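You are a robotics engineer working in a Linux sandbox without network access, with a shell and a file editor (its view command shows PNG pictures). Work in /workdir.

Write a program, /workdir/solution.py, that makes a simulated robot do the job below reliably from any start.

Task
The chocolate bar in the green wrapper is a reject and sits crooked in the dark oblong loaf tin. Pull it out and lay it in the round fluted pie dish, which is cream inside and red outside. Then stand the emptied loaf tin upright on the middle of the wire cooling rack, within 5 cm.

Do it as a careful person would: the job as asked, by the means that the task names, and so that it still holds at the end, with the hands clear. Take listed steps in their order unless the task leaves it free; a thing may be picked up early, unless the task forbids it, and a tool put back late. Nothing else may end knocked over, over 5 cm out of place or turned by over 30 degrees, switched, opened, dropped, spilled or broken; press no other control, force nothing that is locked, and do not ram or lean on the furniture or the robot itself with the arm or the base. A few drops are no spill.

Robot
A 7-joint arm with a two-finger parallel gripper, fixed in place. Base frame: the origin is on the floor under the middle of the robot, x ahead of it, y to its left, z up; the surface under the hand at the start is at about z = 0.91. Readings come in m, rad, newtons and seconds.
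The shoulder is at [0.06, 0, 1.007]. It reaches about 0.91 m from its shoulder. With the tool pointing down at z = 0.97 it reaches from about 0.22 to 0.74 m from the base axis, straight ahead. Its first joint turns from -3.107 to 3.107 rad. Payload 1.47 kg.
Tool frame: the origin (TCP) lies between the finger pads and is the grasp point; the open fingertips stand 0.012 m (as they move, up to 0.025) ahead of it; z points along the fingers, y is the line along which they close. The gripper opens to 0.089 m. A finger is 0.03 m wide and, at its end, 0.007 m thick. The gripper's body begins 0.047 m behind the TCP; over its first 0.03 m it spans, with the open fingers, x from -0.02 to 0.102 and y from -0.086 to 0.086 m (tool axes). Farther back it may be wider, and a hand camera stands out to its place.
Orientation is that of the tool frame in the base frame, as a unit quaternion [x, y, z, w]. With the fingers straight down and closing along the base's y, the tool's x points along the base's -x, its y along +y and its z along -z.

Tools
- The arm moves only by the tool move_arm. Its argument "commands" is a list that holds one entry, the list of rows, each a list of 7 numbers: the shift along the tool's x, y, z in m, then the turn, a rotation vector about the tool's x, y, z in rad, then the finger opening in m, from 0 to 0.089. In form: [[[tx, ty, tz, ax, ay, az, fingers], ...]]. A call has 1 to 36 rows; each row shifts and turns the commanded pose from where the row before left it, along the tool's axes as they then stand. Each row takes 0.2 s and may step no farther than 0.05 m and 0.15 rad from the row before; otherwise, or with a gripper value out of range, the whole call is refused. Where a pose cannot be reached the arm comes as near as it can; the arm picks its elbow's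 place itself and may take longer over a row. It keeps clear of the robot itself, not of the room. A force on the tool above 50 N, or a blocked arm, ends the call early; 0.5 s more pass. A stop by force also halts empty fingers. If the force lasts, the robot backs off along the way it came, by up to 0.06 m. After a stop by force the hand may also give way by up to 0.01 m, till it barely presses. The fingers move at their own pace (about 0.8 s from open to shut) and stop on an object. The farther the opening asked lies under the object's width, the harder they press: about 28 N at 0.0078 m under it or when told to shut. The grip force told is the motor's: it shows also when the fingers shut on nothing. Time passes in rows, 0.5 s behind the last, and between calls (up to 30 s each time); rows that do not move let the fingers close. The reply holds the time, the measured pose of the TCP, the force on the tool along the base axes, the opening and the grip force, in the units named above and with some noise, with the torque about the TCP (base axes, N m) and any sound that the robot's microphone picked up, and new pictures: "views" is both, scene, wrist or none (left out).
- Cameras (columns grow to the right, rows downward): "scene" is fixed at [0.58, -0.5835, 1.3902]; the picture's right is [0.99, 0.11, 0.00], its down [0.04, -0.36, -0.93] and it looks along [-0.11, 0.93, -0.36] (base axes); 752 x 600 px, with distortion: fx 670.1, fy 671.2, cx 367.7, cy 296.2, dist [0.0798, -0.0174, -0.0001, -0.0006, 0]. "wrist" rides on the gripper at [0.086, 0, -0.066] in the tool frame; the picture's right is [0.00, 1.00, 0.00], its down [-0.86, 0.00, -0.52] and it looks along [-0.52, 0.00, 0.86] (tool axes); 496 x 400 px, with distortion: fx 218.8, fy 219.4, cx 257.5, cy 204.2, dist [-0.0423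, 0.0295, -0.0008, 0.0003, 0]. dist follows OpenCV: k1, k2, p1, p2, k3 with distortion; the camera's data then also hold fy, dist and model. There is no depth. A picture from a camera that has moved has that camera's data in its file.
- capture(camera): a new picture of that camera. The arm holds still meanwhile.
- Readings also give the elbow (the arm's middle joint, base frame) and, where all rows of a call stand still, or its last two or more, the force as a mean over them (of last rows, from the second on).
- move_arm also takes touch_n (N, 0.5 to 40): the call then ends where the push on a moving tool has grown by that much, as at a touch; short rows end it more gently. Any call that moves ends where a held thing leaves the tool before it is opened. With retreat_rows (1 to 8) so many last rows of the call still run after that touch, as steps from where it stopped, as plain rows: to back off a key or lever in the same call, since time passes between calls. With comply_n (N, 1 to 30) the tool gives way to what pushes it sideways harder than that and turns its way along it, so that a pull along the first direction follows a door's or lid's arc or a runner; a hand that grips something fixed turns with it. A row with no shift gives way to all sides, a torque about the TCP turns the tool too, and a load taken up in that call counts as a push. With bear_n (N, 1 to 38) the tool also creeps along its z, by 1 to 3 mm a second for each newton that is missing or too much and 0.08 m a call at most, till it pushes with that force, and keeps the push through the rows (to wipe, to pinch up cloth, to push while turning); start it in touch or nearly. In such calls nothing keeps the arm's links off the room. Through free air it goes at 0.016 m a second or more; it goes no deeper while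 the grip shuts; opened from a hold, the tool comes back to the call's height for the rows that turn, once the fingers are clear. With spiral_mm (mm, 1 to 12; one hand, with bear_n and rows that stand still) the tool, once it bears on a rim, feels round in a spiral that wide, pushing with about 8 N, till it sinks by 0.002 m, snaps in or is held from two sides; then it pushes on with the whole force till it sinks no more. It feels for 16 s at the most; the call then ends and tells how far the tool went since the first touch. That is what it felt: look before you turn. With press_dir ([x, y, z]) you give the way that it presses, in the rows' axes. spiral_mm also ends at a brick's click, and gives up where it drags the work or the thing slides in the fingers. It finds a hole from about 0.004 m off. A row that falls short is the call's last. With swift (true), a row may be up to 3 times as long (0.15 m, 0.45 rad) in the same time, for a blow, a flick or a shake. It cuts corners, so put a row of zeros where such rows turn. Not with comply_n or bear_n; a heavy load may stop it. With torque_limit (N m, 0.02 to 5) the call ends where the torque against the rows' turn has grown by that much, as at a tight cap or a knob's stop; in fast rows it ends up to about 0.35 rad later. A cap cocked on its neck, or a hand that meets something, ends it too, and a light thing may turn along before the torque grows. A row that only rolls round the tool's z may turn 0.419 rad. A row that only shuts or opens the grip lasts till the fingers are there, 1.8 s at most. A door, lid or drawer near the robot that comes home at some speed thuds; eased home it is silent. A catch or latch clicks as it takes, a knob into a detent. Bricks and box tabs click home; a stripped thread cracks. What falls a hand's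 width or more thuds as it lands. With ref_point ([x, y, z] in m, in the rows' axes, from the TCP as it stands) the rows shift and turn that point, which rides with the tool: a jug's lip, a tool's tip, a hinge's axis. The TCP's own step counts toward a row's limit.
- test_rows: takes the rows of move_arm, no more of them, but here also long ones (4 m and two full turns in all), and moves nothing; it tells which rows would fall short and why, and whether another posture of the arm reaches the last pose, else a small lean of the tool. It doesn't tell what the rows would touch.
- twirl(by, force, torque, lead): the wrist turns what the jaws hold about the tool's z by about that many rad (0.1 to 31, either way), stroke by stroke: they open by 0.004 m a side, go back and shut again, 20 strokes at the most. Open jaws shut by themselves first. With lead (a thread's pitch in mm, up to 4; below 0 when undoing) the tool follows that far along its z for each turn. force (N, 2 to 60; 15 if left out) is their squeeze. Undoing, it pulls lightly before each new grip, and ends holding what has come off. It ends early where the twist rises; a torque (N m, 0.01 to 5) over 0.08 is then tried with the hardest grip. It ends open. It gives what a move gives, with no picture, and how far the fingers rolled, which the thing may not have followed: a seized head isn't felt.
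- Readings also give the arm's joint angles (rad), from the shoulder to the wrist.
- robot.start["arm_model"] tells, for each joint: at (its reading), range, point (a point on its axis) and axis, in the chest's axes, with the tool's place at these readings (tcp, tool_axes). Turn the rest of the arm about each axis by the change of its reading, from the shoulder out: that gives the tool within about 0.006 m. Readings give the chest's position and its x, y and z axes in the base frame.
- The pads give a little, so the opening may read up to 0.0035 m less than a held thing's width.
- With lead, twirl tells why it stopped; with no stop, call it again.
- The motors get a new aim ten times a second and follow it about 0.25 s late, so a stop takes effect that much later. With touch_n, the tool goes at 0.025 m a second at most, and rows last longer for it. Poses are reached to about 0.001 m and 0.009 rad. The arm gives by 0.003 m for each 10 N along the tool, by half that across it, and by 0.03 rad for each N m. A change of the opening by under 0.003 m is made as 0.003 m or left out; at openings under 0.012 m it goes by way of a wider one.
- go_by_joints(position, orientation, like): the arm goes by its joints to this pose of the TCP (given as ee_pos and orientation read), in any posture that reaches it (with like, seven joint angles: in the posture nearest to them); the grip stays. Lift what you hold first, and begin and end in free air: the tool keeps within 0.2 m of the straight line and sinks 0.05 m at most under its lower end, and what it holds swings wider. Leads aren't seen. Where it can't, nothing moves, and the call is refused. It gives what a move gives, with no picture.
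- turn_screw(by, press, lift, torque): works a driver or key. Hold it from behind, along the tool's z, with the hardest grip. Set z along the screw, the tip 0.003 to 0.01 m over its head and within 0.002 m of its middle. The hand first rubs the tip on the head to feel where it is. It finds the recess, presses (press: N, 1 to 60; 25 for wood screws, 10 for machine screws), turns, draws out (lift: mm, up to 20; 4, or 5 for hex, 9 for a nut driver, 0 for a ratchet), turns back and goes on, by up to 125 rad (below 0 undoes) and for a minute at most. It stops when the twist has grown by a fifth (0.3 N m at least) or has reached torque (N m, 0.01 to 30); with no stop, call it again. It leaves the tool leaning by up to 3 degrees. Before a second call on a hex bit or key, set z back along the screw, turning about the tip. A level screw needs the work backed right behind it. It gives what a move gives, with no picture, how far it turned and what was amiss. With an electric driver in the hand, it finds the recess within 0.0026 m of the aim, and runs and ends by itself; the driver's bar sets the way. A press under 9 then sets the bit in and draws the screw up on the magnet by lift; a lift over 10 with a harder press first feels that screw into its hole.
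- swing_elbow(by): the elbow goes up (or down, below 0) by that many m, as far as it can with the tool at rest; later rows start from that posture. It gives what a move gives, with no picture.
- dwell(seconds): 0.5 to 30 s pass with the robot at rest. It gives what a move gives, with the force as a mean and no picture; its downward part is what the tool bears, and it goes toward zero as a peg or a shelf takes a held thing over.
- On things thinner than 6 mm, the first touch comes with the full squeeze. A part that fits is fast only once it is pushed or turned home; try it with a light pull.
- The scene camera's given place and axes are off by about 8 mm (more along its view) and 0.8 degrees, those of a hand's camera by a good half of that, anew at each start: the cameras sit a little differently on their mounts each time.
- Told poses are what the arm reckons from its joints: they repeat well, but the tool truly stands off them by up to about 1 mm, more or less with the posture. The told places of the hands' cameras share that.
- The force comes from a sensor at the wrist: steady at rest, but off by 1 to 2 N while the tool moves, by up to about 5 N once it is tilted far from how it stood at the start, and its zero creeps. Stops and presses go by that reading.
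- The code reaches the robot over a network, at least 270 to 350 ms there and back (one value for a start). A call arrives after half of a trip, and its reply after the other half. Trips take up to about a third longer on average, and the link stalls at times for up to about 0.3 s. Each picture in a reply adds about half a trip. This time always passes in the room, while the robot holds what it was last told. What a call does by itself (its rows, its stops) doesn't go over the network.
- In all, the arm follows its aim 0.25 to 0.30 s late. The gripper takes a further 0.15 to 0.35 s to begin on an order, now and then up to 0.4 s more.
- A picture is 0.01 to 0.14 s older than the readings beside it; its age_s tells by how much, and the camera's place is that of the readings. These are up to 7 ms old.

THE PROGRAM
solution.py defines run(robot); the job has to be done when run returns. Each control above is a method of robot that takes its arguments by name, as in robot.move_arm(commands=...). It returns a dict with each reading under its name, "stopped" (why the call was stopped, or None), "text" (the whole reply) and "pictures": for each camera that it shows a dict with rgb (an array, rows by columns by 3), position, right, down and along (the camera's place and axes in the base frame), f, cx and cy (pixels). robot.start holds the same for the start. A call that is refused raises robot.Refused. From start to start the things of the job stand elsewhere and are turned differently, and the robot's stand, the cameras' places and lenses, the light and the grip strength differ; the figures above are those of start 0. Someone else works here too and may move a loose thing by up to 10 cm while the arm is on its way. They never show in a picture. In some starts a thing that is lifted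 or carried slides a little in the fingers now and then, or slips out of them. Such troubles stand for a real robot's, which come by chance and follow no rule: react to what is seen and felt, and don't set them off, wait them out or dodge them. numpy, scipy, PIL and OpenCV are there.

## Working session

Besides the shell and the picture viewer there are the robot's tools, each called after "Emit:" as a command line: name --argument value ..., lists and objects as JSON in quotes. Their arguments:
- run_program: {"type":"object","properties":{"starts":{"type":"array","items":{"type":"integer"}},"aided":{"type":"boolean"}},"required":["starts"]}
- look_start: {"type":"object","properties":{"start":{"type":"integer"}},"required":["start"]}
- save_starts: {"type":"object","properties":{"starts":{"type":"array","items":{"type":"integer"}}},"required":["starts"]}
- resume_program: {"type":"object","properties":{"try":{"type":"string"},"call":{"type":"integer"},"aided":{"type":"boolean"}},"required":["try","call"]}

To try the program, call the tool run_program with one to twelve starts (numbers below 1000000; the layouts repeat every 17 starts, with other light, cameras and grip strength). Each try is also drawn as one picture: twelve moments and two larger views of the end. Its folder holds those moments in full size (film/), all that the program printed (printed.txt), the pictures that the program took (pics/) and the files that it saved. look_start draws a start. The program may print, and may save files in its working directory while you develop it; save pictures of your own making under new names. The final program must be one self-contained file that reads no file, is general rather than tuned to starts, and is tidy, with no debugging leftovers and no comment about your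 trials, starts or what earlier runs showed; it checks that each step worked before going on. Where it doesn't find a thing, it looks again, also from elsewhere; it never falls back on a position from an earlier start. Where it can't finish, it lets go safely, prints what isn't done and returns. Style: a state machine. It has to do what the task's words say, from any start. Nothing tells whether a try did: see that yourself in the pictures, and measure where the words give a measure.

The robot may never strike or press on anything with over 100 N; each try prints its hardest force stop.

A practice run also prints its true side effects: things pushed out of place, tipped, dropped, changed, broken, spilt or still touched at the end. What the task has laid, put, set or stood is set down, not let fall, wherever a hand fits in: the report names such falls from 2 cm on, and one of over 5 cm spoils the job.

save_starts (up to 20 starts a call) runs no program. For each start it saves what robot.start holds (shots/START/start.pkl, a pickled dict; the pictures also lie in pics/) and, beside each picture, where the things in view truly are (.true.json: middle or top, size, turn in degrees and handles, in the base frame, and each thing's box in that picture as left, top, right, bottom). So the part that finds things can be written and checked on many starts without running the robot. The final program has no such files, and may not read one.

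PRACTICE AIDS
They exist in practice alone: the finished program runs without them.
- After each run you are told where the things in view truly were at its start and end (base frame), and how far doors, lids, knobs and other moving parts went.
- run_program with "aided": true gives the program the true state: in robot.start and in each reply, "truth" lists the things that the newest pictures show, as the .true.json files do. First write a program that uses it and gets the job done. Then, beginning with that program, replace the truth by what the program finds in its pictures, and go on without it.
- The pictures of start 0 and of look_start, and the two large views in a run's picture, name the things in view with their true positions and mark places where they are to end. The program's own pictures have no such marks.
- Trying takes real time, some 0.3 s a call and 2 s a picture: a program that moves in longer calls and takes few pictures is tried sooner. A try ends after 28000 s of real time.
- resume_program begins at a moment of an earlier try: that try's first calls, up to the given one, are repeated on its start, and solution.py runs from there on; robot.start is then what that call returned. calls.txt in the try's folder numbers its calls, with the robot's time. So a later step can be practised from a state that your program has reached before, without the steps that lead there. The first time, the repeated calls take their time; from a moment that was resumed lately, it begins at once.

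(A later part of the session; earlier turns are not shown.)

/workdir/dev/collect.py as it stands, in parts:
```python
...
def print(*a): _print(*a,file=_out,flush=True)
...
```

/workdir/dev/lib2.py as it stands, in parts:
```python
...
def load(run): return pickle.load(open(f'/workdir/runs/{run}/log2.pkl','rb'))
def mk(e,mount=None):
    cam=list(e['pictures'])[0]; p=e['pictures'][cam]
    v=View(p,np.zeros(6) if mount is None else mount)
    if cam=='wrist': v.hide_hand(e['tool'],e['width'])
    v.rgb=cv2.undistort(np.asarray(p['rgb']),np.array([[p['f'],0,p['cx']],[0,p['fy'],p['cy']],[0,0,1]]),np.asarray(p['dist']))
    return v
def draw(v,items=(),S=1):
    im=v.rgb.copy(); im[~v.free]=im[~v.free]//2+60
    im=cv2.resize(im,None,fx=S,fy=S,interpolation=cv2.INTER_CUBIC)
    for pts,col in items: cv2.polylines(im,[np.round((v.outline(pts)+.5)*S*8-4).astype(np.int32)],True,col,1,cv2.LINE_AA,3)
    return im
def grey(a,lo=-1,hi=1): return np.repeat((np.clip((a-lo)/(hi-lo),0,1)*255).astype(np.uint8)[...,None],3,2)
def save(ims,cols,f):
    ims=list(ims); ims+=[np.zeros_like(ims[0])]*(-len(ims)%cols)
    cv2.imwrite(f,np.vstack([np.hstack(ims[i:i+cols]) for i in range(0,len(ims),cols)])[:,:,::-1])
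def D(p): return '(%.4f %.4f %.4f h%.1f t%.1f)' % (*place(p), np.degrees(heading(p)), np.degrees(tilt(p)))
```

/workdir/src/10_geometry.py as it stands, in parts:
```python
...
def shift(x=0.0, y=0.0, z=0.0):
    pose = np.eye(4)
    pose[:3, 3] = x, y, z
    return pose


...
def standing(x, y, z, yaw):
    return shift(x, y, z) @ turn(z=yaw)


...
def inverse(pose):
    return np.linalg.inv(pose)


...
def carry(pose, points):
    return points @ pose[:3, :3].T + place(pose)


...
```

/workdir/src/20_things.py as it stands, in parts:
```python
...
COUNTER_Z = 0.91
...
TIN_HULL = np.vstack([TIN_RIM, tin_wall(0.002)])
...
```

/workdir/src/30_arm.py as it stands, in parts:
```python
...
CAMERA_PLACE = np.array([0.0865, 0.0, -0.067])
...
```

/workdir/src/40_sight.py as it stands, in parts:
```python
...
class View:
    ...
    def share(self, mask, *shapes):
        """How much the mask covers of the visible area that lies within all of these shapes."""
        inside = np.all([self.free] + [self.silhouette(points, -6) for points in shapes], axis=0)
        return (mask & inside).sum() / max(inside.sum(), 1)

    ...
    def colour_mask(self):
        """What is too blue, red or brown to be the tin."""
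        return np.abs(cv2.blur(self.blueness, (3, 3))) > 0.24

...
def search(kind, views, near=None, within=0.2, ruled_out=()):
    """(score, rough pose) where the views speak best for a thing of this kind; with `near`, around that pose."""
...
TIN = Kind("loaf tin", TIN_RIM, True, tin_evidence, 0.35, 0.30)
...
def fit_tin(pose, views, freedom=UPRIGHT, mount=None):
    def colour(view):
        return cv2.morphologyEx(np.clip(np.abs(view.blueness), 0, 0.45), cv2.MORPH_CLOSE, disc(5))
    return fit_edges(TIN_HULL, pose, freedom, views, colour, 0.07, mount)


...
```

```bash
cd /workdir && cat src/70_job.py; cat dev/lib2.py dev/shim.py dev/build.sh dev/truth.py
```

```text
# ---------------------------------------------------------------------------------------------
# The job
# ---------------------------------------------------------------------------------------------

MAX_VISITS = 16             # to any one state
TIN_PINCH = 0.010           # the opening that the flange leaves
TIN_TOLERANCE = 0.025       # from the rack's middle
BAR_TOLERANCE = 0.012       # from the dish's middle, before the bar is let down


class State(enum.Enum):
    SURVEY = enum.auto()
    CALIBRATE = enum.auto()
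    INSPECT_BAR = enum.auto()
    TAKE_BAR = enum.auto()
    CARRY_BAR = enum.auto()
    SEEK_DISH = enum.auto()
    LAY_BAR = enum.auto()
    INSPECT_TIN = enum.auto()
    TAKE_TIN = enum.auto()
    LIFT_TIN = enum.auto()
    CARRY_TIN = enum.auto()
    SET_TIN = enum.auto()
    GIVE_UP = enum.auto()
    DONE = enum.auto()


class Job:
    """The state machine: each state is the method of its name and returns the next state."""

    def __init__(self, robot):
        self.robot = robot
        self.arm = Arm(robot)
        self.eyes = Eyes(self.arm)
        self.visits = Counter()
        self.grip = None            # the tool's pose in the frame of what it holds
        self.held_width = None
        self.empty_wrench = None
        self.missed_grips = []      # the tool's poses where it failed to grip the bar
        self.dropped = False        # what was last held may have fallen, so it has to be set down anew
        self.bar_done = self.tin_done = False

    def run(self):
        state = State.SURVEY
        while state is not State.DONE:
            self.visits[state] += 1
            if self.visits[state] > MAX_VISITS:
                state = State.GIVE_UP
            try:
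                state = getattr(self, state.name.lower())()
            except (self.robot.Refused, ValueError, cv2.error) as trouble:
                print(f"{state.name} can't go on: {trouble}")
                state = State.DONE if state is State.GIVE_UP else State.GIVE_UP
        if not self.bar_done:
            print("Not done: the chocolate bar isn't known to lie in the pie dish.")
        if not self.tin_done:
            print("Not done: the loaf tin isn't known to stand on the middle of the rack.")
        if self.bar_done and self.tin_done:
            print("Done: the bar lies in the dish and the tin stands on the middle of the rack.")

    # Helpers

    @staticmethod
    def setback(what, state):
        print(what)
        return state

    def holds(self):
        return self.grip is not None and abs(self.arm.width - self.held_width) < 0.005

    def held_pose(self):
        return self.arm.tool @ inverse(self.grip)

    def past_bar(self, view):
        """The view without the part that the held bar covers."""
        view.hide(carry(self.held_pose(), BAR_HULL), 12)
        return view

    def tin_sags(self, view):
        """Other colours show where the held tin should fill the picture."""
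        places = self.held_pose(), slackened(self.arm.tool, self.grip)
        return view.share(view.colour_mask(), *(carry(tin, TIN_HULL) for tin in places)) > 0.05

    def reach_round(self, bar, grip):
        """Bring the open fingers down beside the bar; where it lies flat, feel for what it lies on."""
        arm, tool = self.arm, bar @ grip
        if not lies_low(bar):
            return arm.go(tool, touch_n=4) or straddles(arm.tool, bar)
        arm.go(tool @ shift(z=-0.015), touch_n=4)
        floor = tool @ shift(z=0.012)
        if not arm.reply["stopped"]:
            arm.go(floor, speed=0.008, touch_n=4)
        if difference(arm.tool, tool)[2] > 0.002:
            return False
        if difference(arm.tool, floor)[2] > 0.002:
            arm.go(arm.tool @ shift(z=fingertip(arm.width) - fingertip(BAR_WIDTH) - 0.001), speed=0.02)
        return True

    def close_on(self, pose, width):
        """Shut the fingers on the thing at this pose; True if they stop at its width."""
        self.arm.set_opening(SHUT)
        self.grip, self.held_width, self.dropped = inverse(pose) @ self.arm.tool, width, False
        return self.holds()

    def withdraw(self, opening):
        """Open the fingers this far, back out along them and open them wide."""
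        self.arm.set_opening(opening)
        self.grip = None
        self.arm.go(self.arm.tool @ shift(z=-0.09), speed=0.1)
        self.arm.set_opening(OPEN)

    def lower(self, force):
        """Let what is held down until something bears it, giving way sideways so that it settles flat."""
        drop = place(self.held_pose())[2] - COUNTER_Z + 0.01
        self.arm.go(shift(z=-drop) @ self.arm.tool, speed=0.015, touch_n=force, comply_n=2)

    def lay_bar_aside(self, why):
        self.lower(4)
        self.eyes.bar, self.dropped = self.held_pose(), True
        self.withdraw(OPEN)
        return self.setback(f"{why}; laying it down to look again.", State.INSPECT_BAR)

    def lost_bar(self):
        self.eyes.bar, self.dropped = self.held_pose(), True
        self.withdraw(OPEN)
        return self.setback("The bar slipped out of the fingers; looking for it.", State.INSPECT_BAR)

    def lost_tin(self):
        self.eyes[TIN], self.dropped = standing(*place(self.held_pose())[:2], COUNTER_Z, 0.0), True
        self.withdraw(TIN_OPENING)
        return self.setback("The tin slipped out of the fingers; looking for it.", State.INSPECT_TIN)

    # States

    def survey(self):
        """Get a rough idea of where everything is."""
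        self.arm.set_opening(OPEN)
        views = self.eyes.survey(SURVEYS[0])
        for kind in (TIN, DISH, RACK):
            self.eyes[kind] = search(kind, views)[1]
        self.eyes.bar = next((spot for spot in map(spot_bar, views) if spot is not None), None)
        return State.CALIBRATE

    def calibrate(self):
        """Measure how the wrist camera sits on its mount."""
        if not self.eyes.find(TIN):
            return self.setback("The loaf tin wasn't found.", State.GIVE_UP)
        rolls = (1 if self.arm.roll > 0 else -1) * np.array([1.8, 0.3, -1.2])
        if not self.eyes.calibrate(rolls):
            return self.setback("The views of the tin disagree; taking them again.", State.CALIBRATE)
        return State.INSPECT_BAR

    def inspect_bar(self):
        """See whether the bar lies in the dish, and otherwise where it is to be taken from."""
        eyes = self.eyes
        self.bar_done = False
        if not eyes.find(DISH):
            return self.setback("The pie dish wasn't found.", State.GIVE_UP)
        if not eyes.find_bar():
            return self.setback("The chocolate bar wasn't found.", State.GIVE_UP)
        self.bar_done = (apart(eyes.bar, eyes[DISH]) < 0.05 and tilt(eyes.bar) < 0.3
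                         and place(eyes.bar)[2] < COUNTER_Z + DISH_HEIGHT and not self.dropped)
        if self.bar_done:
            return State.DONE if self.tin_done else State.INSPECT_TIN
        self.tin_done = False
        return State.TAKE_BAR if eyes.find(TIN) else self.setback("The loaf tin wasn't found.", State.GIVE_UP)

    def take_bar(self):
        """Grip the bar across its width, after a last close look."""
        arm, eyes = self.arm, self.eyes
        obstacles = np.vstack([carry(eyes[TIN], TIN_SKIN), carry(eyes[DISH], DISH_SKIN)])
        choice = bar_grip(eyes.bar, eyes[DISH], obstacles, self.missed_grips)
        if choice is None:
            self.dropped = False
            return self.setback("There is no room or reach to grip the bar.", State.INSPECT_BAR)
        grip, opening = choice
        arm.set_opening(opening)
        arm.travel(eyes.bar @ grip @ shift(z=-0.15))
        arm.go(eyes.bar @ grip @ shift(z=-BAR_STANDOFF))
        fit = fit_resting_bar(eyes.bar_views + [eyes.view()], [eyes.bar])
        if fit is None or fit.support < 0.4 or apart(fit.pose, eyes.bar) > 0.008:
            self.withdraw(opening)
            return self.setback("The bar isn't where it was; looking again.", State.INSPECT_BAR)
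        bar = eyes.bar = fit.pose
        arm.go(bar @ grip @ shift(z=-0.05), speed=0.08)
        if not (self.reach_round(bar, grip) and self.close_on(bar, BAR_WIDTH)):
            self.missed_grips.append(bar @ grip)
            self.withdraw(opening)
            return self.setback("The fingers didn't get round the bar; looking again.", State.INSPECT_BAR)
        return State.CARRY_BAR

    def carry_bar(self):
        """Lift the bar clear, bring it level over the dish and see that the dish is under it."""
        arm, eyes = self.arm, self.eyes
        bar, goal = self.held_pose(), bar_in_dish(eyes[DISH], self.grip, arm.roll)[1]
        past_tin = min(apart(eyes[TIN], shift(*point)) for point in np.linspace(place(bar), place(goal), 10)) < 0.25
        level = 0.025 + (place(eyes[TIN])[2] + TIN_HEIGHT if past_tin else COUNTER_Z + DISH_HEIGHT)
        arm.go(shift(z=max(level - carry(bar, BAR_HULL)[:, 2].min(), 0)) @ arm.tool, speed=0.06)
        if not self.holds():
            return self.lost_bar()
        height = max(level - place(goal)[2] + BAR_THICKNESS, BAR_LIFT)
        arrived = arm.go(shift(z=height) @ goal @ self.grip, speed=0.12, spin=0.5, grip=self.grip)
        if not self.holds():
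            return self.lost_bar()
        view = eyes.view()
        fit = fit_bar([view], [self.held_pose()], IN_HAND)
        if fit is not None and fit.support > 0.5 and tilt(fit.pose) > 0.25 and arrived:
            self.grip = inverse(fit.pose) @ arm.tool
            return self.setback("The bar has turned in the fingers; levelling it.", State.CARRY_BAR)
        if apart(self.held_pose(), eyes[DISH]) > BAR_TOLERANCE:
            return self.lay_bar_aside("The bar can't be brought over the dish with this grip")
        view = self.past_bar(view)
        if fit_dish(eyes[DISH], [view]).support < 0.35 or not eyes.dish_fills_its_place(view):
            return self.setback("The dish isn't seen under the bar; looking for it.", State.SEEK_DISH)
        return State.LAY_BAR

    def seek_dish(self):
        """Rock the hand over the dish's last place, to see past the bar on both sides."""
        arm, eyes = self.arm, self.eyes
        arm.rise(FREE_AIR_Z)
        bar, views = self.held_pose(), []
        for bank in (-0.35, 0.35, 0.0):
            tool = bar @ turn(x=bank) @ self.grip
            if bank == 0 or spare_reach(tool) > 0:
                arm.go(tool, spin=0.5, grip=self.grip)
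                views.append(self.past_bar(eyes.view()))
        if not self.holds():
            return self.lost_bar()
        fit = fit_glimpsed_dish(eyes[DISH], views)
        if fit.support < 0.55:
            return self.lay_bar_aside("The dish can't be seen past the bar")
        eyes[DISH] = fit.pose
        return State.CARRY_BAR if apart(bar, fit.pose) > BAR_TOLERANCE else State.LAY_BAR

    def lay_bar(self):
        """Let the bar down until the dish's floor bears it, and only then let go."""
        arm, eyes = self.arm, self.eyes
        goal = bar_in_dish(eyes[DISH], self.grip, arm.roll)[1]
        arm.go(shift(z=0.06) @ goal @ self.grip, speed=0.08, grip=self.grip)
        if self.holds() and not eyes.dish_fills_its_place(self.past_bar(eyes.view())):
            return self.setback("The dish isn't seen under the bar; looking for it.", State.SEEK_DISH)
        if self.holds():
            self.lower(4)
        if not self.holds():
            return self.lost_bar()
        eyes.bar = self.held_pose()
        if place(eyes.bar)[2] - place(goal)[2] > 0.03:
            return self.setback("The bar met something above the dish's floor; looking again.", State.CARRY_BAR)
        self.withdraw(OPEN)
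        return State.INSPECT_BAR

    def inspect_tin(self):
        """See whether the tin stands on the rack's middle; if so, the bar gets a last look."""
        eyes = self.eyes
        for kind in (RACK, TIN):
            if not eyes.find(kind):
                return self.setback(f"The {kind.name} wasn't found.", State.GIVE_UP)
        self.tin_done = apart(eyes[TIN], eyes[RACK]) < TIN_TOLERANCE and not self.dropped
        return State.INSPECT_BAR if self.tin_done else State.TAKE_TIN

    def take_tin(self):
        """Pinch the middle of a long wall, after a last close look."""
        arm, eyes, tin = self.arm, self.eyes, self.eyes[TIN]
        grip = tin_grip(tin, eyes[RACK], carry(eyes[DISH], DISH_SKIN))
        if grip is None:
            self.dropped = False
            return self.setback("There is no room or reach to grip the tin.", State.INSPECT_TIN)
        arm.set_opening(TIN_OPENING)
        arm.travel(tin @ grip @ shift(z=-0.16))
        if not (arm.go(tin @ grip @ shift(z=-TIN_STANDOFF)) and eyes.tin_has_stayed()
                and arm.go(tin @ grip, touch_n=5) and eyes.tin_fills_its_place(eyes.view())):
            self.withdraw(TIN_OPENING)
            return self.setback("The tin isn't where it was; looking again.", State.INSPECT_TIN)
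        self.empty_wrench = arm.wrench()
        if not self.close_on(tin, TIN_PINCH):
            self.withdraw(TIN_OPENING)
            return self.setback("The fingers didn't shut on the tin's wall; looking again.", State.INSPECT_TIN)
        return State.LIFT_TIN

    def lift_tin(self):
        """Lift the tin and feel that the hand bears its weight where its middle should be."""
        arm = self.arm
        arm.go(shift(z=COUNTER_Z + TIN_LIFT - place(self.held_pose())[2]) @ arm.tool, speed=0.05)
        force, torque = arm.wrench() - self.empty_wrench
        if not self.holds():
            return self.lost_tin()
        tin, weight = self.held_pose(), -force[2]
        bearing = place(arm.tool) + np.cross(torque, UP) / max(weight, 1.0)
        if weight < 2.5 or abs((bearing - place(tin)) @ tin[:3, 0]) > 0.04:
            return self.setback("The tin doesn't hang by its middle; setting it down.", State.SET_TIN)
        return State.CARRY_TIN

    def carry_tin(self):
        """Take the tin over the rack in short stages; if it sags or touches, to the nearer end of the way."""
        arm, eyes = self.arm, self.eyes
        goal = shift(z=TIN_LIFT - RACK_HEIGHT) @ tin_on_rack(eyes[RACK], self.grip, arm.roll)[1] @ self.grip
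        way = arm.way_to(goal, self.grip)
        stages = int(max(apart(self.held_pose(), eyes[RACK]) / 0.05, abs(roll(goal) - arm.roll) / 0.4)) + 1
        forces = [arm.wrench()[0]]
        for part in np.linspace(0, 1, stages + 1):
            if part > 0:
                arm.go(way(part), speed=0.1, spin=0.4, grip=self.grip)
            view = eyes.view()
            forces.append(arm.wrench()[0])
            if not self.holds():
                return self.lost_tin()
            if self.tin_sags(view) or np.linalg.norm(forces[-1] - forces[-2]) > 2.0:
                if 0 < part < 1:
                    arm.go(shift(z=0.04) @ arm.tool, speed=0.05)
                    arm.go(shift(z=0.04) @ way(round(part)), speed=0.08, spin=0.4, grip=self.grip)
                return self.setback("The tin doesn't hang level and free; setting it down.", State.SET_TIN)
        return State.SET_TIN

    def set_tin(self):
        """Let the tin down until it stands, and only then let go."""
        if self.holds():
            self.lower(7)
        if not self.holds():
            return self.lost_tin()
        self.eyes[TIN] = self.held_pose()
        self.withdraw(TIN_OPENING)
        return State.INSPECT_TIN

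    def give_up(self):
        """Set down whatever is held and take the hand clear."""
        if self.holds():
            self.lower(5)
        if self.grip is not None:
            self.withdraw(min(self.held_width + 0.035, OPEN))
        self.arm.rise(FREE_AIR_Z)
        return State.DONE


def run(robot):
    Job(robot).run()
import sys,pickle,glob
exec(''.join(open(f).read() for f in sorted(glob.glob('/workdir/src/*.py'))))
np.set_printoptions(precision=4,suppress=True,linewidth=200)
def load(run): return pickle.load(open(f'/workdir/runs/{run}/log2.pkl','rb'))
def mk(e,mount=None):
    cam=list(e['pictures'])[0]; p=e['pictures'][cam]
    v=View(p,np.zeros(6) if mount is None else mount)
    if cam=='wrist': v.hide_hand(e['tool'],e['width'])
    v.rgb=cv2.undistort(np.asarray(p['rgb']),np.array([[p['f'],0,p['cx']],[0,p['fy'],p['cy']],[0,0,1]]),np.asarray(p['dist']))
    return v
def draw(v,items=(),S=1):
    im=v.rgb.copy(); im[~v.free]=im[~v.free]//2+60
    im=cv2.resize(im,None,fx=S,fy=S,interpolation=cv2.INTER_CUBIC)
    for pts,col in items: cv2.polylines(im,[np.round((v.outline(pts)+.5)*S*8-4).astype(np.int32)],True,col,1,cv2.LINE_AA,3)
    return im
def grey(a,lo=-1,hi=1): return np.repeat((np.clip((a-lo)/(hi-lo),0,1)*255).astype(np.uint8)[...,None],3,2)
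def save(ims,cols,f):
    ims=list(ims); ims+=[np.zeros_like(ims[0])]*(-len(ims)%cols)
    cv2.imwrite(f,np.vstack([np.hstack(ims[i:i+cols]) for i in range(0,len(ims),cols)])[:,:,::-1])
def D(p): return '(%.4f %.4f %.4f h%.1f t%.1f)' % (*place(p), np.degrees(heading(p)), np.degrees(tilt(p)))


import pickle, time, traceback
np.set_printoptions(precision=4, suppress=True, linewidth=200)
_out = open('out.txt', 'w'); _log = []
def _p(*a): print(*a, file=_out, flush=True)
def _d(p): return '(%.4f %.4f %.4f h%.1f t%.1f)' % (*place(p), np.degrees(heading(p)), np.degrees(tilt(p)))
def _wrap(owner, name, show):
    f = owner[name] if isinstance(owner, dict) else getattr(owner, name)
    def g(*a, **k):
        r = f(*a, **k); show(r, *a, **k); return r
    if isinstance(owner, dict): owner[name] = g
    else: setattr(owner, name, g)
G = globals(); DEBUG = _p
_wrap(G, 'search', lambda r, k, v, *a, **kw: _p('   search', k.name, len(v), '%.2f' % r[0], _d(r[1])))
for _n in ('fit_tin', 'fit_dish', 'fit_bar'):
    _wrap(G, _n, lambda r, *a, _n=_n, **k: _p('   ', _n, None if r is None else '%.2f %s' % (r.support, _d(r.pose)), k.get('mount', '')))
_wrap(G, 'bar_grip', lambda r, *a: _p('    bar_grip', r and (difference(DOWN, r[0]), r[1])))
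_wrap(View, 'share', lambda r, *a: _p('    share %.3f' % r))
def _arm(a): r = a.reply; return 't%s j%s F%s w%s %s' % (r['clock'], np.round(r['joint angles'], 2), r['ft_force'], r['grip_width'], (r['stopped'] or '')[:60])
_wrap(Arm, 'go', lambda r, a, g, **k: _p('  go', bool(r), (difference(a.tool, g) * 1e3).round(0), k.get('touch_n', ''), _arm(a)))
_wrap(Arm, 'travel', lambda r, a, g: _p('  travel', bool(r), place(g), np.round(posture(g), 2), _arm(a)))
_wrap(Arm, 'set_opening', lambda r, a, o: _p('  open', o, a.width, a.reply['stopped']))
def _pic(r, a, c): _log.append(dict(tag=_state[0], pictures={c: r}, tool=a.tool, width=a.width)); _p('  pic', len(_log) - 1, c)
_state = ['']
_wrap(Arm, 'picture', _pic)
for _s in State:
    if _s is not State.DONE:
        def _mk(f, n):
            def g(self): _state[0] = n; _p('==', n); return f(self)
            return g
        setattr(Job, _s.name.lower(), _mk(getattr(Job, _s.name.lower()), _s.name))
def run(robot):
    job = Job(robot)
    try: job.run()
    except Exception: _p(traceback.format_exc()); raise
    finally: pickle.dump(dict(log=_log, mount=job.eyes.mount), open('log2.pkl', 'wb'))
#!/bin/bash
cd /workdir; cat src/*.py $1 > solution.py; python3 -m py_compile solution.py && wc -l solution.py; rm -rf __pycache__
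import json,glob,numpy as np
TRUTH={}
for d in glob.glob('/workdir/shots/*'):
    n=int(d.split('/')[-1])
    for f in glob.glob(d+'/pics/*.true.json'):
        for t in json.load(open(f))['things']:
            TRUTH.setdefault(n%17,{}).setdefault(t['name'],t)
```

```bash
cd /workdir && ls runs | tail -25; ls runs/020_start215 | head; ls runs/020_start215/pics | head -100 | tr '\n' ' '; cat runs/020_start215/pics/071_wrist.json; sed -n 1,100p runs/020_start215/calls.txt | cut -c1-200
```

```text
017_start187
017_start190
018_start172
018_start175
018_start177
018_start178
018_start183
018_start190
019_start204
019_start205
019_start206
019_start207
019_start208
019_start209
019_start210
019_start211
019_start212
020_start213
020_start214
020_start215
020_start216
020_start217
020_start218
020_start219
020_start220
calls.txt
film
film.png
pics
printed.txt
solution.py
000_scene.json 000_scene.png 000_wrist.json 000_wrist.png 003_wrist.json 003_wrist.png 006_wrist.json 006_wrist.png 008_wrist.json 008_wrist.png 011_wrist.json 011_wrist.png 013_wrist.json 013_wrist.png 016_wrist.json 016_wrist.png 018_wrist.json 018_wrist.png 020_wrist.json 020_wrist.png 022_wrist.json 022_wrist.png 024_wrist.json 024_wrist.png 027_wrist.json 027_wrist.png 033_wrist.json 033_wrist.png 042_wrist.json 042_wrist.png 044_wrist.json 044_wrist.png 053_wrist.json 053_wrist.png 056_wrist.json 056_wrist.png 057_wrist.json 057_wrist.png 059_wrist.json 059_wrist.png 063_wrist.json 063_wrist.png 066_wrist.json 066_wrist.png 071_wrist.json 071_wrist.png 079_wrist.json 079_wrist.png 081_wrist.json 081_wrist.png 086_wrist.json 086_wrist.png 094_wrist.json 094_wrist.png 096_wrist.json 096_wrist.png 101_wrist.json 101_wrist.png 109_wrist.json 109_wrist.png 111_wrist.json 111_wrist.png 116_wrist.json 116_wrist.png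 123_wrist.json 123_wrist.png 125_wrist.json 125_wrist.png 130_wrist.json 130_wrist.png 137_wrist.json 137_wrist.png 139_wrist.json 139_wrist.png 144_wrist.json 144_wrist.png 151_wrist.json 151_wrist.png 153_wrist.json 153_wrist.png 158_wrist.json 158_wrist.png 165_wrist.json 165_wrist.png 167_wrist.json 167_wrist.png 171_wrist.json 171_wrist.png 178_wrist.json 178_wrist.png 180_wrist.json 180_wrist.png 185_wrist.json 185_wrist.png 192_wrist.json 192_wrist.png 194_wrist.json 194_wrist.png 198_wrist.json 198_wrist.png {"position": [0.4719, 0.3545, 1.0915], "right": [0.6739, -0.6273, -0.3904], "down": [-0.4346, -0.7639, 0.4771], "along": [-0.5975, -0.1518, -0.7873], "f": 218.8, "cx": 257.5, "cy": 204.2, "fy": 219.4, "dist": [-0.0423, 0.0295, -0.0008, 0.0003, 0], "model": "radial", "age_s": 0.112}1 1.3 s move_arm
2 4.2 s go_by_joints
3 4.5 s capture
4 7.2 s go_by_joints
5 7.5 s capture
6 11.1 s go_by_joints
7 11.4 s capture
8 14.4 s go_by_joints
9 14.8 s capture
10 17.8 s go_by_joints
11 18.1 s capture
12 21.5 s go_by_joints
13 21.8 s capture
14 23.8 s go_by_joints
15 24.1 s capture
16 26.3 s go_by_joints
17 26.6 s capture
18 27.1 s capture
19 29.4 s move_arm
20 29.8 s capture
21 33.3 s go_by_joints
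22 33.6 s capture
23 36.1 s move_arm
24 37.5 s go_by_joints
25 39.6 s move_arm
26 41.8 s move_arm
27 42.1 s capture
28 44.6 s move_arm
29 47.6 s move_arm
30 49.6 s move_arm
31 53.1 s move_arm
32 57.3 s move_arm
33 57.6 s capture
34 60.5 s move_arm
35 60.8 s capture
36 65.7 s move_arm
37 67.6 s move_arm
38 70.4 s move_arm
39 71.8 s move_arm
40 74.3 s move_arm
41 76.1 s go_by_joints
42 76.4 s capture
43 78.3 s go_by_joints
44 78.6 s capture
45 79.1 s capture
46 81.5 s move_arm
47 81.8 s capture
48 85.0 s move_arm
49 88.1 s go_by_joints
50 88.4 s capture
51 91.5 s go_by_joints
52 91.8 s capture
53 95.4 s move_arm
54 99.3 s go_by_joints
55 101.8 s move_arm
56 102.1 s capture
57 104.5 s move_arm
58 107.3 s move_arm
59 109.6 s move_arm
60 111.6 s move_arm
61 113.8 s go_by_joints
62 114.0 s capture
63 117.2 s go_by_joints
64 117.6 s capture
65 120.4 s move_arm
66 122.2 s go_by_joints
67 124.7 s move_arm
68 125.0 s capture
69 127.3 s move_arm
70 130.9 s move_arm
71 132.9 s move_arm
72 135.1 s move_arm
73 137.2 s go_by_joints
74 137.6 s capture
75 141.1 s go_by_joints
76 141.3 s capture
77 144.7 s move_arm
78 147.3 s go_by_joints
79 149.9 s move_arm
80 150.2 s capture
81 152.5 s move_arm
82 155.5 s move_arm
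83 157.6 s move_arm
84 159.6 s move_arm
85 161.1 s go_by_joints
86 161.4 s capture
87 164.7 s go_by_joints
88 165.0 s capture
89 169.0 s move_arm
90 170.8 s go_by_joints
91 173.3 s move_arm
92 173.6 s capture
93 176.0 s move_arm
94 178.8 s move_arm
95 181.0 s move_arm
96 183.1 s move_arm
97 185.2 s go_by_joints
98 185.6 s capture
99 188.2 s go_by_joints
100 188.5 s capture
```

```bash
cd /workdir && cat > dev/a215.py <<'EOF'
exec(open('/workdir/dev/lib2.py').read())
import json
from PIL import Image
def loadpic(path):
    j=json.load(open(path+'.json')); j['rgb']=np.asarray(Image.open(path+'.png').convert('RGB'))
    cam=shift(*j['position']); cam[:3,:3]=np.c_[j['right'],j['down'],j['along']]
    m=shift(*CAMERA_PLACE); m[:3,:3]=np.c_[[0,1,0],[-0.857,0,-0.515],[-0.515,0,0.857]]
    return j, cam@inverse(m)
def pv(path,width):
    j,tool=loadpic(path)
    return mk(dict(pictures={'wrist':j},tool=tool,width=width))
if __name__=='__main__':
    tin=standing(0.336,0.364,COUNTER_Z,np.radians(48))
    ims=[]
    for n in ('071','086','101'):
        v=pv(f'/workdir/runs/020_start215/pics/{n}_wrist',0.045)
        sc,r=search(TIN,[v],tin); f=fit_tin(r,[v])
        print(n,'share',v.share(v.colour_mask(),carry(tin,TIN_HULL)),sc,D(r),f.support,D(f.pose))
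        ims+=[draw(v,[(carry(tin,TIN_HULL),(255,255,0)),(carry(f.pose,TIN_HULL),(255,0,0))]),grey(v.blueness,-.6,.6),grey(v.colour_mask()*1.,0,1)]
    save(ims,3,'/tmp/v1.png')
EOF
python3 dev/a215.py
```

```text
071 share 0.0 0.313805968958846 (0.3850 0.4200 0.9100 h47.0 t0.0) 0.7989690721649485 (0.3766 0.4109 0.9100 h47.2 t0.0)
086 share 0.0 0.31032800813387956 (0.3850 0.4200 0.9100 h47.0 t0.0) 0.7938144329896907 (0.3773 0.4115 0.9100 h47.2 t0.0)
101 share 0.0 0.31309160729121294 (0.3850 0.4200 0.9100 h47.0 t0.0) 0.7835051546391752 (0.3767 0.4109 0.9100 h47.2 t0.0)
```

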